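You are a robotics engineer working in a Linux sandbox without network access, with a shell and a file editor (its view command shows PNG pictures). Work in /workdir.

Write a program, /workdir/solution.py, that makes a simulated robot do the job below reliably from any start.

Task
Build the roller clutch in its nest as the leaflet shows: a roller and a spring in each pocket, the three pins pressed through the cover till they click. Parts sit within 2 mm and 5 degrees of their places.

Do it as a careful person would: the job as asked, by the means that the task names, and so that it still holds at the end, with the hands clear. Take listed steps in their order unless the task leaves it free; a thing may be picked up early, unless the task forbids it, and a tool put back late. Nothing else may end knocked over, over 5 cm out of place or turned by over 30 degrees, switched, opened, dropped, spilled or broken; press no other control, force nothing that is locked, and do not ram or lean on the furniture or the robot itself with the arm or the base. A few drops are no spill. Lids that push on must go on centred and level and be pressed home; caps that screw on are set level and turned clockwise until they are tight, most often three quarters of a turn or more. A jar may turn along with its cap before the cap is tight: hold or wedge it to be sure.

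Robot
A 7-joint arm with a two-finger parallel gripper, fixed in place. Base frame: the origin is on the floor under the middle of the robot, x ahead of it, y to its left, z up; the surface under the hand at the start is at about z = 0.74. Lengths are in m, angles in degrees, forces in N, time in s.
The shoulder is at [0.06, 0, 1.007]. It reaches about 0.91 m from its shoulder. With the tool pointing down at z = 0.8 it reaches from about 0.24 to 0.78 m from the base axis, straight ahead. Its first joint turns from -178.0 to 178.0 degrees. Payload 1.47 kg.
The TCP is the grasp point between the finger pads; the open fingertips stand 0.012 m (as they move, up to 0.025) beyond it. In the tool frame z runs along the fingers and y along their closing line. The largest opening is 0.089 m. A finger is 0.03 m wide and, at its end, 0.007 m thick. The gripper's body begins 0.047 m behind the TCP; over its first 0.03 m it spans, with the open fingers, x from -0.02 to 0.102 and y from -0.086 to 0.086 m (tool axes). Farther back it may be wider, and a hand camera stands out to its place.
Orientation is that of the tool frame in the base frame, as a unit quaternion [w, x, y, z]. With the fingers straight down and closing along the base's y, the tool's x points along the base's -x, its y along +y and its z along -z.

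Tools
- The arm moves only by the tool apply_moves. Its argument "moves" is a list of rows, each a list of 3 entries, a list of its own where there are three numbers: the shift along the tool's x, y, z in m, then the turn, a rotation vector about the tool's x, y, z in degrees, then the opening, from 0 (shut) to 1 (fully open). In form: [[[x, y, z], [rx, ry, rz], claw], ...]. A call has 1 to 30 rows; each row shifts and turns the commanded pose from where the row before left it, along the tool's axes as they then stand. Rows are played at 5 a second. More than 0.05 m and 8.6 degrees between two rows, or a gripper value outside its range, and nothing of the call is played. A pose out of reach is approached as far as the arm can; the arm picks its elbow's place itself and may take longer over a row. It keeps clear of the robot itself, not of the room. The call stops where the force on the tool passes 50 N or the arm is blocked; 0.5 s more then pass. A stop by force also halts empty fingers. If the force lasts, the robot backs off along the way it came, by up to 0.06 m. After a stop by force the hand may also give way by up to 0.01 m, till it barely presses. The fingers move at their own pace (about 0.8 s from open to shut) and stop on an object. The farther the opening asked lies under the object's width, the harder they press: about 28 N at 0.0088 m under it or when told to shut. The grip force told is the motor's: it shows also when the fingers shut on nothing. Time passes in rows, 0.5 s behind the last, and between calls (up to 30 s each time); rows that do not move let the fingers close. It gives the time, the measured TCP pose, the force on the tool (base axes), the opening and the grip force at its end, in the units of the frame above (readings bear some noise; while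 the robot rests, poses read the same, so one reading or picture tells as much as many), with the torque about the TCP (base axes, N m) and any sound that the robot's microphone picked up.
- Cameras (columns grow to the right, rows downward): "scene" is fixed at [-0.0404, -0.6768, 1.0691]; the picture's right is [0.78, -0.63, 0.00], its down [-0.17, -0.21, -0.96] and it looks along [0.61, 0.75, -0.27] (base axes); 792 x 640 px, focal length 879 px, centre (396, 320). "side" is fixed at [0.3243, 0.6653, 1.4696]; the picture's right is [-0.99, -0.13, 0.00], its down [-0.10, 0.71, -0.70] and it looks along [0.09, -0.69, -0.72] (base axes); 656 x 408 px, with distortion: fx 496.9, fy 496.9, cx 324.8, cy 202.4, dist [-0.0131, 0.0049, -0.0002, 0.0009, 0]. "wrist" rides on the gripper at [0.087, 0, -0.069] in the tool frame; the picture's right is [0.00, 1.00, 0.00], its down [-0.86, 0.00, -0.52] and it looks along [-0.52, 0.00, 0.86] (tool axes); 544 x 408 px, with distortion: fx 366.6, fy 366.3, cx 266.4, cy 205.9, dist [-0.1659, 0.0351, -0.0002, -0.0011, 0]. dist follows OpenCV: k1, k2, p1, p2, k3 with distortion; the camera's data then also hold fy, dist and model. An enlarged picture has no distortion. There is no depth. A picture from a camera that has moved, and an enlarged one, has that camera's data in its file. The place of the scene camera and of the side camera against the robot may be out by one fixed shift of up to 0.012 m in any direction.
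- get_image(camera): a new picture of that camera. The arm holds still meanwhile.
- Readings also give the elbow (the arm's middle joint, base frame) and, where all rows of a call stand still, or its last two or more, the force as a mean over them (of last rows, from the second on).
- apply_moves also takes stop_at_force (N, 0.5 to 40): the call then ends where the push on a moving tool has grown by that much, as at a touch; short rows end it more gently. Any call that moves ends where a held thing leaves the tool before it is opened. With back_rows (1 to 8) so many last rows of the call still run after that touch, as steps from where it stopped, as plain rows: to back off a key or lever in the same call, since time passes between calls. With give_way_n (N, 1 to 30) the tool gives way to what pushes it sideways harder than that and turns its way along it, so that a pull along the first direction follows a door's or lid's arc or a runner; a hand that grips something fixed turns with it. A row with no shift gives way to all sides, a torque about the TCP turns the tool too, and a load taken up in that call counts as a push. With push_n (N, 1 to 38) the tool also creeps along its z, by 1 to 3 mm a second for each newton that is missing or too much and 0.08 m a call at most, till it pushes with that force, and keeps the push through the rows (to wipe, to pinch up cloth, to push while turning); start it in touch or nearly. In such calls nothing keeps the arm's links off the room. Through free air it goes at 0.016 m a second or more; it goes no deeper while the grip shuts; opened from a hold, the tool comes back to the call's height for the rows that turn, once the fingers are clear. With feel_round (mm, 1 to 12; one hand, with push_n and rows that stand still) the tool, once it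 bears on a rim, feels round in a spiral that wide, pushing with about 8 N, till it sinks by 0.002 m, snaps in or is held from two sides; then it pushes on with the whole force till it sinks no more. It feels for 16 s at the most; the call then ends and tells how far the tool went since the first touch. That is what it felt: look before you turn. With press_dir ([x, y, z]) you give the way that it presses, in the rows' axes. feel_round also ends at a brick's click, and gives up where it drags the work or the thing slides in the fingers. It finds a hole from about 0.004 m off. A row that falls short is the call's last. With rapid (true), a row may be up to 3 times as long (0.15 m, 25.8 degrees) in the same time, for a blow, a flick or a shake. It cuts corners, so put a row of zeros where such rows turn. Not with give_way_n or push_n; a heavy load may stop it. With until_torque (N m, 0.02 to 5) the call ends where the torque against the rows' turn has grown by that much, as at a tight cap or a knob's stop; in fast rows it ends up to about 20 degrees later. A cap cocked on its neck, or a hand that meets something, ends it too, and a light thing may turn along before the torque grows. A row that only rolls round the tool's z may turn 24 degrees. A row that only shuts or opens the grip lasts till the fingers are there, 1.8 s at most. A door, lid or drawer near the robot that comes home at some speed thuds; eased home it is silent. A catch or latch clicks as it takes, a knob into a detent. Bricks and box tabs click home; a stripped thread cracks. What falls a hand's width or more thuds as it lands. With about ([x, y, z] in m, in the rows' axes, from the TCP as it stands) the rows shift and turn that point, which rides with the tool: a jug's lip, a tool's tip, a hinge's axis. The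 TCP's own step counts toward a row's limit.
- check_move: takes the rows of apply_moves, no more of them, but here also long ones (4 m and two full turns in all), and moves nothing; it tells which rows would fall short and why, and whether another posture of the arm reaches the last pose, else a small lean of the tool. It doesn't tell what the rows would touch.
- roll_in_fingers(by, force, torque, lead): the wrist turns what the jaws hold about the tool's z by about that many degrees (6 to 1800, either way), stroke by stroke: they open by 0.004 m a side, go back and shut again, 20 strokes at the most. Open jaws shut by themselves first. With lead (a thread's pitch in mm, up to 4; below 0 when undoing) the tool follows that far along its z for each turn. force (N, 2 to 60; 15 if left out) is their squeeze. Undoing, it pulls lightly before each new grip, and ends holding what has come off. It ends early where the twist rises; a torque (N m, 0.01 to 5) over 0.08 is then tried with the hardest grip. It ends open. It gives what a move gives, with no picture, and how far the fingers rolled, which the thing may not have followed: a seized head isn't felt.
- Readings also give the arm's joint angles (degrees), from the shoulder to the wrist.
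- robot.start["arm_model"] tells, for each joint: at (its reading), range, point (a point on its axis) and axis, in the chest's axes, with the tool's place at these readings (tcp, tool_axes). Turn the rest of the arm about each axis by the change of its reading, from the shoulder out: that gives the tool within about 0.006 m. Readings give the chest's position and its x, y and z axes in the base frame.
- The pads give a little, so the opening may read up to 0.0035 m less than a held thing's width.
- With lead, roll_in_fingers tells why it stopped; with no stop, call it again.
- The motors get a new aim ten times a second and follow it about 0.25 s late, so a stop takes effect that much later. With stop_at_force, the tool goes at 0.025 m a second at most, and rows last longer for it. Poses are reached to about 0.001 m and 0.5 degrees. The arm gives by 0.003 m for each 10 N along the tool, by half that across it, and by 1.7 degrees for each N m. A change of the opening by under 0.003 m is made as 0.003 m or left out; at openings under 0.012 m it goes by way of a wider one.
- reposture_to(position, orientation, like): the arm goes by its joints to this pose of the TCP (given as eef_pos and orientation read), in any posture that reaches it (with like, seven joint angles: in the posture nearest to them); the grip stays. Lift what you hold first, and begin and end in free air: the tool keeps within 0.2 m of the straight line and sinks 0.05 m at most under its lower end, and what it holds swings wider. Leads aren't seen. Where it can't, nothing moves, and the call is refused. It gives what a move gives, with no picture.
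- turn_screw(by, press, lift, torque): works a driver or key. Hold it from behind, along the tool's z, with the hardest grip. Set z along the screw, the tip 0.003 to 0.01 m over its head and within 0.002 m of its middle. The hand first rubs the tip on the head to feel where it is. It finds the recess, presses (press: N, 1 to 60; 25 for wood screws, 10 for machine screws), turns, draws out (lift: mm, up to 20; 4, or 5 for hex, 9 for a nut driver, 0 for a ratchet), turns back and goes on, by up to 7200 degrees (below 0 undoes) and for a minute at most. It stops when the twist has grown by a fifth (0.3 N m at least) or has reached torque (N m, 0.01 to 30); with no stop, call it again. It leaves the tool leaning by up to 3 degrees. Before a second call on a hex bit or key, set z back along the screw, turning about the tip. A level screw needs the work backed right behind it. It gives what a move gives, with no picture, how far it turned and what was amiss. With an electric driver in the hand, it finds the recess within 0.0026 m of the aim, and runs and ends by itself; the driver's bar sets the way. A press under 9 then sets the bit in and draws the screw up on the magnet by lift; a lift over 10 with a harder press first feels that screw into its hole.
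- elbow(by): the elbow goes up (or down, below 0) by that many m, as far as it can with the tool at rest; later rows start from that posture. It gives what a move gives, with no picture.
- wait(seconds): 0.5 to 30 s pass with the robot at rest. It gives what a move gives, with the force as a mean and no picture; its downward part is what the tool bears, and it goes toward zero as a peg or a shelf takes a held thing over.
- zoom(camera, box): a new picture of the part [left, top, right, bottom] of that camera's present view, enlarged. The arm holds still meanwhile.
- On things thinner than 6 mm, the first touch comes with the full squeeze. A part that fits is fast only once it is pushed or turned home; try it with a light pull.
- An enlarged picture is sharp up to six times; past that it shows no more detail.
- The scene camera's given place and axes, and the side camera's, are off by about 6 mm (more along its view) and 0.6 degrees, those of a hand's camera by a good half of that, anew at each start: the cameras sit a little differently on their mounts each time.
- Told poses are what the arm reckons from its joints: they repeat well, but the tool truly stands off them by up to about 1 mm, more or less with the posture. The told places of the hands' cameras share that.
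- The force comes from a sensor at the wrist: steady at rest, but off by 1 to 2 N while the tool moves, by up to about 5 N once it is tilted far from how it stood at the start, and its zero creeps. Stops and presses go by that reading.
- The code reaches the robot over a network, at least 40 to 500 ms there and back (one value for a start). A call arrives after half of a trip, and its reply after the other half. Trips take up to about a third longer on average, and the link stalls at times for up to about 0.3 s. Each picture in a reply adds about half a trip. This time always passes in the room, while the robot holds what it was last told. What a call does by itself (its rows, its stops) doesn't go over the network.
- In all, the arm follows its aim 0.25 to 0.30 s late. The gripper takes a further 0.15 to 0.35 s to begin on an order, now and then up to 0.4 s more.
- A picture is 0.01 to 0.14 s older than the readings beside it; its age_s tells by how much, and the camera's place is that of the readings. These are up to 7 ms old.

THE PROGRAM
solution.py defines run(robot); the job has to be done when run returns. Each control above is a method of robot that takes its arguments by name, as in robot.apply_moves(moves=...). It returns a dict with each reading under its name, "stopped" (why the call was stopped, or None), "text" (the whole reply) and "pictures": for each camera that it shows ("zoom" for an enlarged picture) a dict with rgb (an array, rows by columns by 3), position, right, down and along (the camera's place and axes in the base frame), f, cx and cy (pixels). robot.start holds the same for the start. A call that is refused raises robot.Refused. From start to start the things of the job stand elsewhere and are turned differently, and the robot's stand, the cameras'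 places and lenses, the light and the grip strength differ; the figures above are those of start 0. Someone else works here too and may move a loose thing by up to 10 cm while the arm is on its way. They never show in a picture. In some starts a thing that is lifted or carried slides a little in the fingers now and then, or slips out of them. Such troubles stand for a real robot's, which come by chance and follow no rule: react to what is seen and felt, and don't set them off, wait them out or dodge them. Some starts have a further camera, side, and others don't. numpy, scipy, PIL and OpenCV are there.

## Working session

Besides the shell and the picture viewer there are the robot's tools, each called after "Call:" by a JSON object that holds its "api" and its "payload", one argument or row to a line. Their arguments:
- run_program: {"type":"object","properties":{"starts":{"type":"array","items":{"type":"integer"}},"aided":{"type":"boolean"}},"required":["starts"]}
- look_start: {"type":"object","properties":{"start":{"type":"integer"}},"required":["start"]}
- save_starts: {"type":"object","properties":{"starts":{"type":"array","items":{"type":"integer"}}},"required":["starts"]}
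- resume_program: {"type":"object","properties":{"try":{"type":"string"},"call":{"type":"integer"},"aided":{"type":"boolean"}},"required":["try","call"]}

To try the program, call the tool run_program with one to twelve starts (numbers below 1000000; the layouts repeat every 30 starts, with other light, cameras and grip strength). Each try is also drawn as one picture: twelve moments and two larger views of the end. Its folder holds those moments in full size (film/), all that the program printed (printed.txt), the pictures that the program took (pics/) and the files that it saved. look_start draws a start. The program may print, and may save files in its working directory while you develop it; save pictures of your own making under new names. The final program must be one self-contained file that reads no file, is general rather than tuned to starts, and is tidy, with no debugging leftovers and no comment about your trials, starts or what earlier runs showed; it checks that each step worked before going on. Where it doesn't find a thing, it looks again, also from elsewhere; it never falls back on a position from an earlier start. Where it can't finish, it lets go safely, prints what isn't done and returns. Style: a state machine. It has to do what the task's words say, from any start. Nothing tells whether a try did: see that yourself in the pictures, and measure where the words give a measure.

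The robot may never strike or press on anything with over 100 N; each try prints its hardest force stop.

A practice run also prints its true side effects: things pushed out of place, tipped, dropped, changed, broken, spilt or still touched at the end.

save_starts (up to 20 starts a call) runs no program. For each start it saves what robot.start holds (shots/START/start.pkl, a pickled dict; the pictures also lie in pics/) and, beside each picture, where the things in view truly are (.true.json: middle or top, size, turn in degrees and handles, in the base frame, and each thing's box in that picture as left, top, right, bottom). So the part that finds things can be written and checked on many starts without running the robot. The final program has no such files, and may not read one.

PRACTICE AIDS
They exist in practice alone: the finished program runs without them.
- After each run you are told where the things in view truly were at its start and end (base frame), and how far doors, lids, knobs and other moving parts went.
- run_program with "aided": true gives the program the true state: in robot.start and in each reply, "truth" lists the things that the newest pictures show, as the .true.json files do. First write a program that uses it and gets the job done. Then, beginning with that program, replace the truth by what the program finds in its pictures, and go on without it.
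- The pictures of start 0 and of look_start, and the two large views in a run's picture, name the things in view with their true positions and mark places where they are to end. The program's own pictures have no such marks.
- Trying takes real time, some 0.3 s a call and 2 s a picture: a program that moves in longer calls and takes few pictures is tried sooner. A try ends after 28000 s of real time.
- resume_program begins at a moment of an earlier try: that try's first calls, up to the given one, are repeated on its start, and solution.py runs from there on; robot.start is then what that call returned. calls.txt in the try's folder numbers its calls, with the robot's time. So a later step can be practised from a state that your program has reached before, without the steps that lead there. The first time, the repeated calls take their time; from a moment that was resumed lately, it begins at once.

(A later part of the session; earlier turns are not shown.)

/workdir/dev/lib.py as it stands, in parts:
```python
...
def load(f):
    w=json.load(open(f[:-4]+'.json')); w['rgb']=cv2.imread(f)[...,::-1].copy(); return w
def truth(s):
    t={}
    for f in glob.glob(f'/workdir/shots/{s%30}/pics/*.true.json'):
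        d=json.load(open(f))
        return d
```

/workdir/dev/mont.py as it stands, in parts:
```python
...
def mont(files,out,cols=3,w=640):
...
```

View /workdir/pics/a.png

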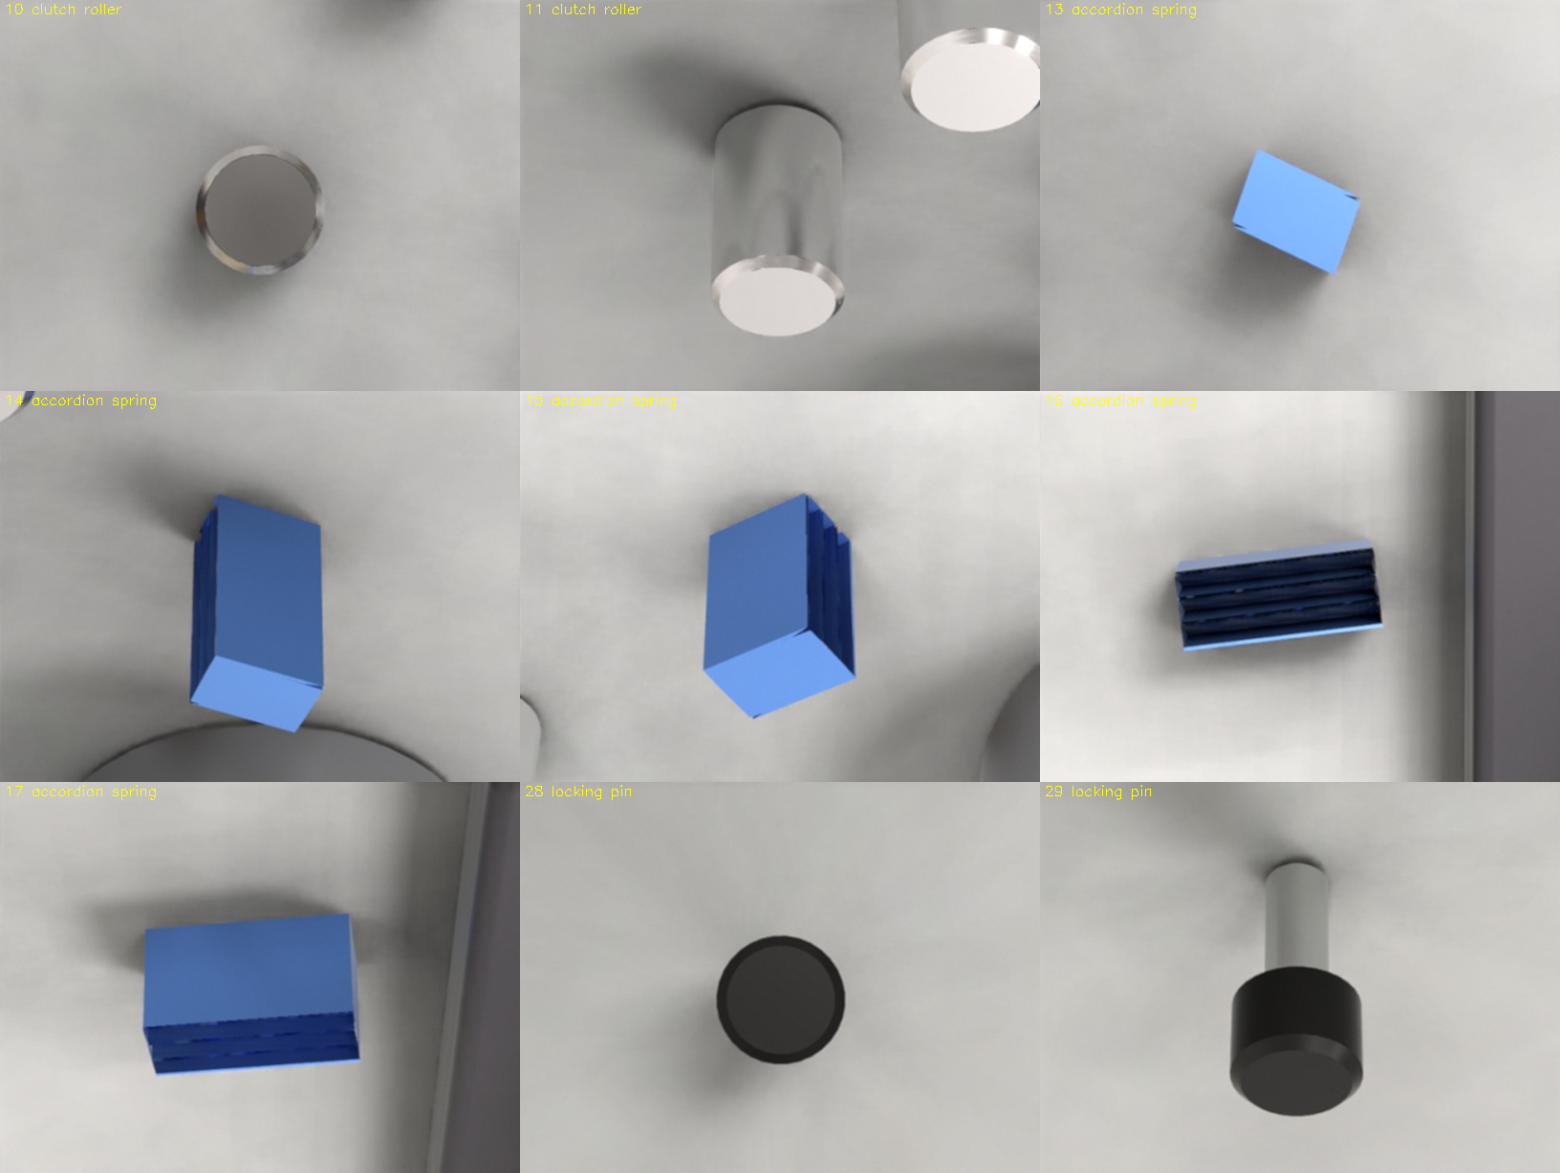

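View /workdir/shots/11/pics/000_scene.png

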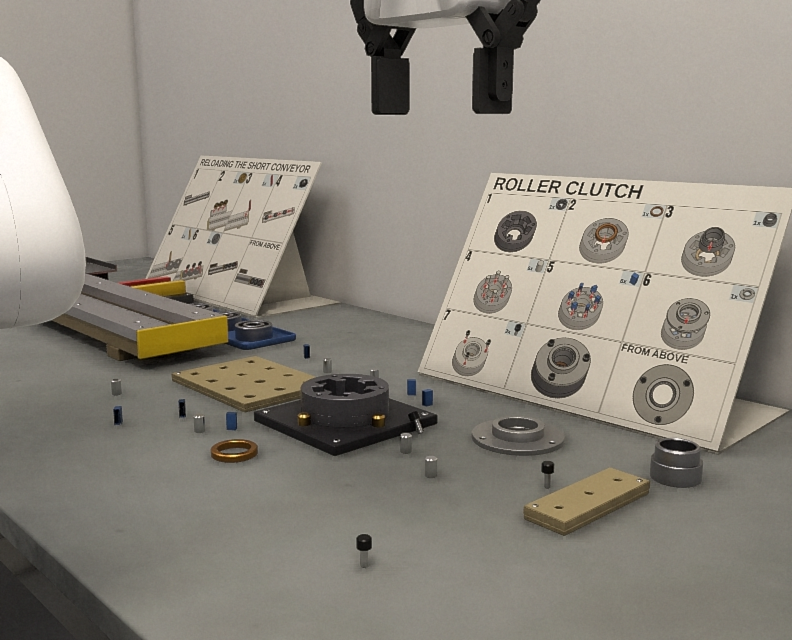

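```bash
mkdir -p /workdir/src && cd /workdir && cat > src/a_head.py <<'E'
"""Builds the roller clutch in its nest: ring, race, six rollers, six springs, cover, three pins.

Everything is found with the wrist camera, by laying edge models of the parts over its pictures.
Lengths are in mm and angles in degrees; z is counted from the bench top.
"""
from dataclasses import dataclass
from itertools import product

import cv2
import numpy as np
from scipy import ndimage
from scipy.optimize import least_squares
from scipy.spatial.transform import Rotation

BENCH = np.array([0.0, 0.0, 740.0])
SHOULDER = np.array([60.0, 0.0, 267.0])
UP = np.array([0.0, 0.0, 1.0])


# ---------------------------------------------------------------- geometry

def vec(*values):
    return np.array(values, float)


def turn(x=0.0, y=0.0, z=0.0):
    """Rotation matrix of a rotation vector."""
    return cv2.Rodrigues(np.radians(vec(x, y, z)))[0]


def wrap(angle, period=360.0):
    return (angle + period / 2) % period - period / 2


def heading(v):
    return np.degrees(np.arctan2(v[1], v[0]))


def toward(angle):
    return vec(np.cos(np.radians(angle)), np.sin(np.radians(angle)), 0)


def apart(a, b):
    """Distance in the plane of the bench."""
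    return np.hypot(a[0] - b[0], a[1] - b[1])


class Pose:
    """A rigid placement; `a @ b` chains two of them and `a(points)` maps points."""

    def __init__(self, p=(0, 0, 0), axes=np.eye(3)):
        self.p, self.axes = np.array(p, float), axes

    def __call__(self, points):
        return np.asarray(points, float) @ self.axes.T + self.p

    def __matmul__(self, other):
        return Pose(self(other.p), self.axes @ other.axes)

    def inverse(self):
        return Pose(-self.p @ self.axes, self.axes.T)

    def shifted(self, by):
        return Pose(self.p + by, self.axes)

    @property
    def yaw(self):
        return heading(self.axes[:, 0])

    @property
    def tilt(self):
        return np.degrees(np.arccos(np.clip(self.axes[2, 2], -1, 1)))


def tool_pose(p, yaw, pitch=0.0):
    """Fingers down, camera side toward `yaw`; a positive pitch swings the fingertips that way."""
    return Pose(p, turn(z=yaw) @ np.diag([1.0, -1.0, -1.0]) @ turn(y=pitch))


def tool_angles(pose):
    return heading(pose.axes[:, 1]) + 90, np.degrees(np.arctan2(pose.axes[2, 0], -pose.axes[2, 2]))


def bearing(p):
    return heading(p - SHOULDER)


def around_shoulder(radius, angle, z):
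    return vec(SHOULDER[0], SHOULDER[1], z) + radius * toward(angle)


E
cat > src/b_shapes.py <<'E'
# ---------------------------------------------------------------- models of the parts

def circle(radius, z, centre=(0, 0), count=None):
    """Points on a level circle, each followed by its tangent."""
    a = np.linspace(0, 2 * np.pi, count or int(16 + 2 * radius), endpoint=False)
    return np.c_[centre[0] + radius * np.cos(a), centre[1] + radius * np.sin(a), z + 0 * a, -np.sin(a), np.cos(a), 0 * a]


def line(a, b):
    """Points on a straight edge, each followed by its tangent."""
    a, b = vec(*a), vec(*b)
    length = np.linalg.norm(b - a)
    t = np.linspace(0, 1, int(length / 1.5) + 3)[1:-1, None]
    return np.c_[a + t * (b - a), np.tile((b - a) / length, (len(t), 1))]


class Shape:
    """A solid swept round its z axis, with the edges that it shows in a picture."""
    RAY = vec(0.5, 1, 2, 3.5, 5.5, 8, 11, 15, 20, 26, 33, 42)

    def __init__(self, profile, edges, walls=()):
        self.edges, self.walls = np.vstack(edges), walls
        self.radius, self.height = np.max(profile, axis=0)
        self.middle = vec(0, 0, self.height / 2)
        self.hull = np.vstack([circle(r, z, count=24)[:, :3] for r, z in profile])
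        solid = np.zeros((int(self.height * 10) + 5, int(self.radius * 10) + 5), np.uint8)
        cv2.fillPoly(solid, [np.int32(np.array(profile) * 10)], 1)
        solid[0] = 0
        self.solid = cv2.erode(solid, np.ones((5, 5), np.uint8)) > 0

    def radial(self, points):
        return np.hypot(points[..., 0], points[..., 1])

    def outline(self, eye):
        """The edges seen from `eye` (in the part's frame), flanks of round walls included."""
        edges = [self.edges]
        for radius, low, high in self.walls:
            if np.hypot(*eye[:2]) > 2 * radius:
                spread = np.degrees(np.arccos(radius / np.hypot(*eye[:2])))
                for side in (-spread, spread):
                    foot = radius * toward(heading(eye) + side)
                    edges.append(line(foot + low * UP, foot + high * UP))
        edges = np.vstack(edges)
        sight = eye - edges[:, :3]
        sight /= np.linalg.norm(sight, axis=1, keepdims=True)
        probes = edges[:, None, :3] + sight[:, None] * self.RAY[:, None]
        rows = np.clip(probes[..., 2] * 10, 0, self.solid.shape[0] - 1).astype(int)
        columns = np.clip(self.radial(probes) * 10, 0, self.solid.shape[1] - 1).astype(int)
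        end_on = np.abs((sight * edges[:, 3:]).sum(1)) > 0.97
        return edges[~self.solid[rows, columns].any(1) & ~end_on]


class SpringShape(Shape):
    """The folded strip fills a prism whose long faces are slightly slanted."""
    HALF_LENGTH, HALF_WIDTH, SLANT, HEIGHT = 5.2, 3.7, -0.117, 19.0

    def __init__(self):
        a, b, h = self.HALF_LENGTH, self.HALF_WIDTH, self.HEIGHT
        corners = [(x, y + self.SLANT * x) for x, y in ((a, b), (-a, b), (-a, -b), (a, -b))]
        edges = []
        for first, second in zip(corners, corners[1:] + corners[:1]):
            edges += [line((*first, z), (*second, z)) for z in (0, h)] + [line((*first, 0), (*first, h))]
        super().__init__([(0, 0), (a, 0), (a, h), (0, h)], edges)
        self.hull = np.array(list(product((-5.25, 5.25), (-4.35, 4.35), (0, h))))

    def radial(self, points):
        across = np.abs(points[..., 1] - self.SLANT * points[..., 0]) * self.HALF_LENGTH / self.HALF_WIDTH
        return np.maximum(np.abs(points[..., 0]), across)


def turned(profile, rims, walls, more=()):
    return Shape(profile, [circle(*rim) for rim in rims] + list(more), walls)


HOUSING_TOP, POCKET_FLOOR, RING_SEAT, PLATE_TOP, COVER_PLATE = 45.0, 24.0, 16.0, 12.0, 6.0
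PIN_CIRCLE, FIRST_HOLE = 42.42, -22.05


def housing_shape():
    pocket = [(25, -7.34), (37.66, -7.34), (38.3, 6.6), (37.23, 16.77), (24.38, 16.77), (24.38, 9)]
    rim = np.vstack([line((*a, HOUSING_TOP), (*b, HOUSING_TOP)) for a, b in zip(pocket, pocket[1:])])
    pockets = [(rim.reshape(-1, 3) @ turn(z=60 * k).T).reshape(-1, 6) for k in range(6)]
    holes = [circle(3.9, HOUSING_TOP, PIN_CIRCLE * toward(FIRST_HOLE + 120 * k)) for k in range(3)]
    profile = [(25, PLATE_TOP), (50, PLATE_TOP), (50, HOUSING_TOP), (25, HOUSING_TOP)]
    return turned(profile, [(50, HOUSING_TOP)], [], pockets + holes)


SHAPES = {
    "housing": housing_shape(),
    "ring": turned([(17, 0), (24, 0), (24, 7.4), (23.4, 8), (17.6, 8), (17, 7.4)],
                   [(23.4, 8), (17.6, 8), (24, 7.4), (17, 7.4), (24, 0.5)], []),
    "race": turned([(17, 0), (24, 0), (24, 19.4), (23.4, 20), (21, 20), (21, 32.5), (19.5, 34), (17.8, 34), (17, 33.2)],
                   [(19.5, 34), (17.8, 34), (21, 32.5), (17, 33.2), (23.4, 20), (24, 0.5)], [(24, 1, 19), (21, 21, 32)]),
    "cover": turned([(21.3, 0), (50.5, 0), (50.5, 5.4), (50, 6), (28.3, 6), (28.3, 16.3), (27.6, 17), (22, 17), (21.3, 16.3)],
                    [(50, 6), (27.6, 17), (22, 17)], [],
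                    [circle(3.9, 6, PIN_CIRCLE * toward(120 * k)) for k in range(3)]),
    "roller": turned([(0, 0), (5.2, 0), (6, 0.8), (6, 18.2), (5.2, 19), (0, 19)],
                     [(5.2, 19), (6, 18.2), (6, 0.8), (5.2, 0)], [(6, 1, 18)]),
    "spring": SpringShape(),
    "pin": turned([(0, 0), (2.4, 0), (3, 0.6), (3, 16), (6, 16), (6, 24), (5, 25), (0, 25)],
                  [(5, 25), (6, 24), (6, 16), (3, 0.6)], [(6, 16, 24), (3, 1, 16)]),
}


E
cat > src/c_vision.py <<'E'
# ---------------------------------------------------------------- pictures and model fitting

def camera_mount():
    along = vec(-0.517, 0, 0.856) / np.hypot(0.517, 0.856)
    return Pose((87.0, 0, -69.3), np.c_[(0, 1, 0), np.cross(along, (0, 1, 0)), along])


MOUNT = camera_mount()


class View:
    """An enlarged wrist picture with its camera's place and its edges."""

    def __init__(self, picture, mount_error):
        axes = Rotation.from_matrix(np.c_[picture["right"], picture["down"], picture["along"]]).as_matrix()
        self.told = Pose(1000 * vec(*picture["position"]) - BENCH, axes)
        self.camera = self.told @ mount_error
        self.f, self.centre = picture["f"], vec(picture["cx"], picture["cy"]) - 0.5
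        self.rgb = np.asarray(picture["rgb"])
        self.size = vec(*self.rgb.shape[1::-1])
        self.hidden = np.zeros(self.rgb.shape[:2], np.uint8)
        self.image = cv2.GaussianBlur(np.log(self.rgb.astype(np.float32) + 40), (0, 0), 0.9)
        gx, gy = (cv2.Sobel(self.image, -1, a, 1 - a, scale=1 / 8) for a in (1, 0))
        strongest = (gx ** 2 + gy ** 2).argmax(2)[..., None]
        gx, gy = (np.take_along_axis(g, strongest, 2)[..., 0] for g in (gx, gy))
        self.slope = np.hypot(gx, gy)
        self.faint = max(3.5 * float(np.median(self.slope)), 0.006)
        scaled = [np.clip(g * 100 / self.faint, -20000, 20000).astype(np.int16) for g in (gx, gy)]
        self.edge = cv2.Canny(*scaled, 100, 200, L2gradient=True) > 0
        self.normal = np.arctan2(gy, gx)
        self.fields = {}

    @property
    def tool(self):
        return self.told @ MOUNT.inverse()

    def project(self, points):
        q = (points - self.camera.p) @ self.camera.axes
        return q[..., :2] / np.maximum(q[..., 2:], 1) * self.f + self.centre

    def onto_level(self, pixels, z):
        rays = np.c_[(pixels - self.centre) / self.f, np.ones(len(pixels))] @ self.camera.axes.T
        return self.camera.p + rays * (z - self.camera.p[2]) / np.minimum(rays[:, 2:], -0.05)

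    def scale(self, point):
        """Pixels for each mm at that point."""
        return self.f / max((point - self.camera.p) @ self.camera.axes[:, 2], 1)

    def shows(self, pixels, margin=3):
        inside = ((pixels > margin) & (pixels < self.size - 1 - margin)).all(-1)
        return inside & (self.lookup(self.hidden, pixels) == 0)

    def lookup(self, image, pixels):
        at = np.clip(np.rint(pixels), 0, self.size - 1).astype(int)
        return image[at[..., 1], at[..., 0]]

    def hide(self, points):
        """Leaves out what lies behind the convex body with these corners."""
        cv2.fillConvexPoly(self.hidden, cv2.convexHull(np.int32(self.project(points))), 1)

    def field(self, blur):
        """Edge directions (as doubled angles), spread over `blur` pixels."""
        blur = round(max(blur, 1))
        if blur not in self.fields:
            doubled = np.dstack([np.cos(2 * self.normal), np.sin(2 * self.normal)]) * self.edge[..., None]
            spread = cv2.GaussianBlur(doubled, (0, 0), blur) * 2.5 * blur
            self.fields[blur] = spread / np.maximum(np.linalg.norm(spread, axis=2, keepdims=True), 1)
        return self.fields[blur]

    def trace(self, shape, pose):
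        """Where the model's edges fall in the picture: points in space, pixels and normals."""
        edges = shape.outline(pose.inverse()(self.camera.p))
        points = pose(edges[:, :3])
        pixels = self.project(points)
        along = self.project(points + 0.01 * edges[:, 3:] @ pose.axes.T) - pixels
        normals = along[:, ::-1] * (1, -1) / np.linalg.norm(along, axis=1, keepdims=True)
        keep = self.shows(pixels)
        return points[keep], pixels[keep], normals[keep]

    def nearest_edges(self, pixels, normals, reach):
        """How far along each normal the picture's edge lies (pixels), and how clear it is (0 to 1)."""
        stride = max(0.5, reach / 12)
        steps = np.arange(-np.ceil(reach / stride) - 2, np.ceil(reach / stride) + 2.5) * stride
        across = pixels[:, None] + normals[:, None] * steps[:, None]
        profile = 0
        for side in (-1.5, 0, 1.5):
            at = (across + side * (normals[:, ::-1] * (1, -1))[:, None]).astype(np.float32)
            profile = profile + cv2.remap(self.image, at, None, cv2.INTER_LINEAR, borderMode=cv2.BORDER_REPLICATE)
        slope = np.abs(profile[:, 2:] - profile[:, :-2]).max(2) / (6 * stride * self.faint)
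        before, here, after, steps = slope[:, :-2], slope[:, 1:-1], slope[:, 2:], steps[2:-2]
        merit = ((here > before) & (here >= after)) * np.minimum(here, 4) * np.exp(-(steps / reach) ** 2)
        best = np.arange(len(pixels)), merit.argmax(1)
        bend = np.minimum(before[best] - 2 * here[best] + after[best], -1e-6)
        offset = steps[best[1]] + stride * np.clip((before[best] - after[best]) / (2 * bend), -0.5, 0.5)
        skew = np.cos(self.lookup(self.normal, pixels + normals * offset[:, None]) - np.arctan2(*normals.T[::-1]))
        return offset, (merit[best] > 0) * np.clip(here[best] - 0.6, 0, 1) * (np.abs(skew) > 0.85)


def slide(views, shape, pose, reach, stride=1.0):
    """Tries all level shifts within `reach`; gives the best pose and how well its edges agree."""
    steps = np.arange(-reach, reach + 0.01, stride)
    shifts = np.array([(x, y, 0) for x in steps for y in steps])
    total, count = np.zeros(len(shifts)), 20
    for view in views:
        points, pixels, normals = view.trace(shape, pose)
        middle = pose(shape.middle)
        moved = pixels + (view.project(middle + shifts) - view.project(middle))[:, None]
        doubled = np.c_[normals[:, 0] ** 2 - normals[:, 1] ** 2, 2 * normals[:, 0] * normals[:, 1]]
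        total += np.einsum("snk,nk->s", view.lookup(view.field(0.8 * stride * view.scale(middle)), moved), doubled)
        count += len(points)
    return pose.shifted(shifts[total.argmax()]), total.max() / count


LEVEL = vec(5, 5, 0, 0, 0, 20)
STANDING = vec(5, 5, 2, 0, 0, 20)
FREE = vec(5, 5, 3, 15, 15, 20)


def fit(views, shape, pose, play=LEVEL, reach=1.6, frame=np.eye(3)):
    """Draws a model onto the edges of the pictures; gives its pose and the share of its edges found.

    `play` tells how far it may shift along and turn about the axes of `frame`.
    """
    moved, score = np.zeros(6), 0.0
    for span in (reach, reach, 0.6 * reach, 0.6, 0.4, 0.3, 0.3):
        middle = pose(shape.middle)
        rows, gaps, weights, found = [], [], [], []
        for view in views:
            points, pixels, normals = view.trace(shape, pose)
            if len(points) == 0:
                continue
            scale = view.scale(middle)
            window = max(span * scale, 1.5)
            offset, clear = view.nearest_edges(pixels, normals, window)
            pull = np.stack([((view.project(points + 0.01 * axis) - pixels) * normals).sum(1) * 100 for axis in frame.T], 1)
            rows.append(np.c_[pull, np.radians(np.cross((points - middle) @ frame, pull))] * play / scale)
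            gaps.append(offset / scale)
            weights.append(clear / (1 + (2.5 * offset / window) ** 2))
            found.append(clear * np.exp(-(offset / max(0.25 * scale, 1.0)) ** 2))
        if not rows:
            return pose, 0.0
        rows, gaps, weights, found = map(np.concatenate, (rows, gaps, weights, found))
        step = np.linalg.solve(rows.T * weights @ rows + 0.5 * np.eye(6), rows.T * weights @ gaps - 0.5 * moved)
        moved += step
        spin = turn(*frame @ (step * play)[3:])
        pose = Pose(middle + spin @ (pose.p - middle) + frame @ (step * play)[:3], spin @ pose.axes)
        score = found.sum() / (len(found) + 10)
    return pose, score


E
cat > src/d_arm.py <<'E'
# ---------------------------------------------------------------- the arm and the hand

FULL_OPENING = 89.0
STILL = [[0, 0, 0], [0, 0, 0]]


class Mishap(Exception):
    """A step did not go as meant; the job looks again and retries."""


def fingertip(width):
    """How far the fingertips stand beyond the TCP at this opening."""
    return np.sqrt(55 ** 2 - (width / 2 - 9) ** 2) - 29.4


def hand_boxes(width):
    """The hand as boxes (low corner, high corner) in the tool frame, the fingers first."""
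    half, tip = width / 2, fingertip(width)
    side = [((-15.5, half, tip - 55), (15.5, half + 7, tip)), ((-8.5, half, tip - 55), (8.5, half + 14, tip - 8)),
            ((-18, 0, -77), (18, half + 42, tip - 55))]
    mirrored = [((a[0], -b[1], a[2]), (b[0], -a[1], b[2])) for a, b in side]
    body = [((-20, -45, -77), (102, 45, -47)), ((-42, -52, -150), (105, 52, -77)), ((-55, -55, -290), (55, 55, -150))]
    return [box for pair in zip(side, mirrored) for box in pair] + body


def within_reach(pose):
    """Whether the arm gets there with its elbow bent and its last joint clear of its stops."""
    yaw, pitch = tool_angles(pose)
    along = pose.axes[:, 2]
    wrist = pose.p - 247 * along - SHOULDER
    outward = wrist - (wrist @ along) * along
    wrist = wrist - 76 * outward / np.linalg.norm(outward)
    return 170 < np.linalg.norm(wrist) < 632 and abs(wrap(yaw - bearing(pose.p))) < 162 - 1.2 * abs(pitch)


class Arm:
    """Moves the tool to poses in the bench's frame and keeps track of what was commanded."""

    def __init__(self, robot):
        self.robot, self.reply = robot, robot.start
        self.aim = self.pose
        self.opening = FULL_OPENING
        self.mount_error = Pose()

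    @property
    def pose(self):
        w, x, y, z = self.reply["orientation"]
        return Pose(1000 * vec(*self.reply["eef_pos"]) - BENCH, Rotation.from_quat([x, y, z, w]).as_matrix())

    @property
    def width(self):
        return 1000 * self.reply["grip_width"]

    @property
    def force(self):
        return vec(*self.reply["ft_force"])

    def play(self, steps, **options):
        """Plays rows; tells whether all of them ran."""
        claw = float(np.clip(self.opening / FULL_OPENING, 0, 1))
        for first in range(0, len(steps), 30):
            self.reply = self.robot.apply_moves(moves=[[*step, claw] for step in steps[first:first + 30]], **options)
            if self.reply["stopped"] or "out of reach" in self.reply["text"]:
                self.aim = self.pose
                return False
        return True

    def steps_to(self, goal, stride, swing):
        """Rows along an arc round the shoulder that never take the last joint through its stops."""
        def coordinates(pose):
            yaw, pitch = tool_angles(pose)
            return vec(apart(pose.p, SHOULDER), bearing(pose.p), pose.p[2], wrap(yaw - bearing(pose.p)), pitch)

        first, last = coordinates(self.aim), coordinates(goal)
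        way = last - first
        length = np.linalg.norm([way[0], np.radians(way[1]) * max(first[0], last[0]), way[2]])
        count = int(max(length / stride, np.hypot(way[1] + way[3], way[4]) / swing)) + 1
        steps = []
        for radius, angle, z, twist, pitch in np.linspace(first, last, count + 1)[1:]:
            change = self.aim.inverse() @ tool_pose(around_shoulder(radius, angle, z), angle + twist, pitch)
            shift = np.round(change.p, 1)
            spin = np.round(Rotation.from_matrix(change.axes).as_rotvec(degrees=True), 1)
            self.aim = self.aim @ Pose(shift, turn(*spin))
            steps.append([(shift / 1000).tolist(), spin.tolist()])
        return steps

    def move(self, *goals, brisk=False, settle=2):
        """Goes through free air by way of these poses."""
        steps = []
        for goal in goals:
            steps += self.steps_to(goal, *((80, 20) if brisk else (40, 8))) + [STILL]
        if not self.play(steps + [STILL] * (settle - 1), rapid=brisk):
            raise Mishap(f"the move ended early ({self.reply['stopped'] or 'out of reach'})")

    def feel(self, goal, force, stride=2.0):
        """Goes gently toward a pose; tells whether it got there without meeting that force."""
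        return self.play(self.steps_to(goal, stride, 2) + [STILL], stop_at_force=force)

    def grip(self, opening):
        self.opening = opening
        self.play([STILL] * 3)

    def repose(self, goal):
        """Goes to a pose by the joints, with the elbow straight up."""
        x, y, z, w = Rotation.from_matrix(goal.axes).as_quat()
        twist = wrap(tool_angles(goal)[0] - bearing(goal.p))
        self.reply = self.robot.reposture_to(position=((goal.p + BENCH) / 1000).tolist(), orientation=[w, x, y, z],
                                             like=[bearing(goal.p), 0, 0, 100, 0, 80, -twist])
        self.aim = goal

    def zoom(self, box):
        reply = self.robot.zoom(camera="wrist", box=[int(round(edge)) for edge in box])
        return View(reply["pictures"]["zoom"], self.mount_error)

    def look_at(self, point, span):
        """A picture that shows `span` mm to each side of a point."""
        q = (self.pose @ MOUNT @ self.mount_error).inverse()(point)
        slant = q[:2] / q[2]
        pixel = vec(266.4, 205.9) + 366.6 * slant * (1 - 0.166 * slant @ slant)
        half = np.clip(366.6 * span / q[2], 34, 204) * vec(4 / 3, 1)
        centre = np.clip(pixel, half, vec(544, 408) - half)
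        return self.zoom([*(centre - half), *(centre + half)])


def camera_over(point, yaw, pitch):
    """The tool pose that puts the camera at that point."""
    return tool_pose(point, yaw, pitch) @ Pose(-MOUNT.p)


E
cat > dev/s1.py <<'E'
def run(robot):
    arm=Arm(robot); first=True
    for r,pitch,azs in ((385,8,(-48,-16,16,48)),(545,16,(50,25,0,-25,-50)),(690,24,(-44,-22,0,22,44))):
        for az in azs:
            g=camera_over(around_shoulder(r,az,340),az,pitch)
            if first: arm.repose(g); first=False
            arm.move(g,brisk=True)
            for x in (0,254): arm.zoom([x,0,x+290,218])
    print(arm.reply['clock'],arm.reply['joint angles'])
E
cat src/[a-d]_*.py dev/s1.py > solution.py; cat src/[a-d]_*.py > dev/core.py
cat > dev/t4.py <<'E'
import sys; sys.path.insert(0,'dev')
from core import *; from lib import *; from mont import mont
np.set_printoptions(precision=2,suppress=True,linewidth=150)
def draw(v,shape,pose,im=None,col=(0,0,255)):
    im=v.rgb[...,::-1].copy() if im is None else im
    for u in v.trace(shape,pose)[1]: cv2.circle(im,tuple(np.int32(u*16)),16,col,-1,cv2.LINE_AA,4)
    return im
if __name__=='__main__':
    L=pickle.load(open('runs/005_start0/log.pkl','rb')); X,HH=pickle.load(open('dev/x.pkl','rb'))
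    me=Pose(X[:3],turn(*X[3:])); out=[]
    T=truth(0)
    for kind,ids,c in (('roller',(10,11,12),(433,10)),('spring',(13,14,15),None),('ring',(19,20,21),(715,169)),('race',(22,23,24),(394,75)),('cover',(25,26,27),(355,-223)),('pin',(28,29,30),(502,-225))):
        vs=[View(L[i]['pic'],me) for i in ids]; sh=SHAPES[kind]
        if c is None: c=vs[0].onto_level(vs[0].size[None]/2,19)[0]
        hy=[slide(vs,sh,Pose((c[0],c[1],0),turn(z=a)),5) for a in (range(0,180,10) if kind in('spring','cover') else [0])]
        p,s=max(hy,key=lambda h:h[1]); p,s2=fit(vs,sh,p,STANDING)
        print(kind,round(s,2),round(s2,2),p.p,round(p.yaw,1),[round(v.faint,4) for v in vs],[(fit([v],sh,p)[0].p-p.p)[:2] for v in vs])
        out+=[draw(v,sh,p) for v in vs[:2]]
    mont(out,'pics/a.png',4,480)
E
rm -f pics/a.png; python3 dev/t4.py
```

```text
roller 0.83 0.63 [432.8    8.9    0.48] -0.0 [0.0078, 0.0087, 0.0075] [array([0.37, 0.19]), array([-0.14, -0.11]), array([0.07, 0.03])]
spring 0.79 0.68 [394.86  19.75   0.26] 161.3 [0.0069, 0.0092, 0.0086] [array([0.19, 0.09]), array([-0.08, -0.33]), array([0.16, 0.07])]
ring 0.92 0.51 [715.62 168.85  -0.06] 0.0 [0.0087, 0.0083, 0.0094] [array([0.02, 0.05]), array([-0.19, -0.47]), array([0.04, 0.04])]
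race 0.93 0.67 [393.83  74.4    0.65] -0.0 [0.0099, 0.0107, 0.0105] [array([0.02, 0.08]), array([-0.04, -0.14]), array([0.05, 0.02])]
cover 0.7 0.5 [ 355.1  -223.79    0.12] 147.8 [0.0082, 0.0083, 0.0076] [array([ 0.06, -0.07]), array([-0.53,  0.5 ]), array([-0.09,  0.11])]
pin 0.72 0.66 [ 502.44 -225.69    0.78] -0.0 [0.0063, 0.0066, 0.0072] [array([ 0.42, -0.18]), array([-0.07, -0.19]), array([0.11, 0.09])]
```

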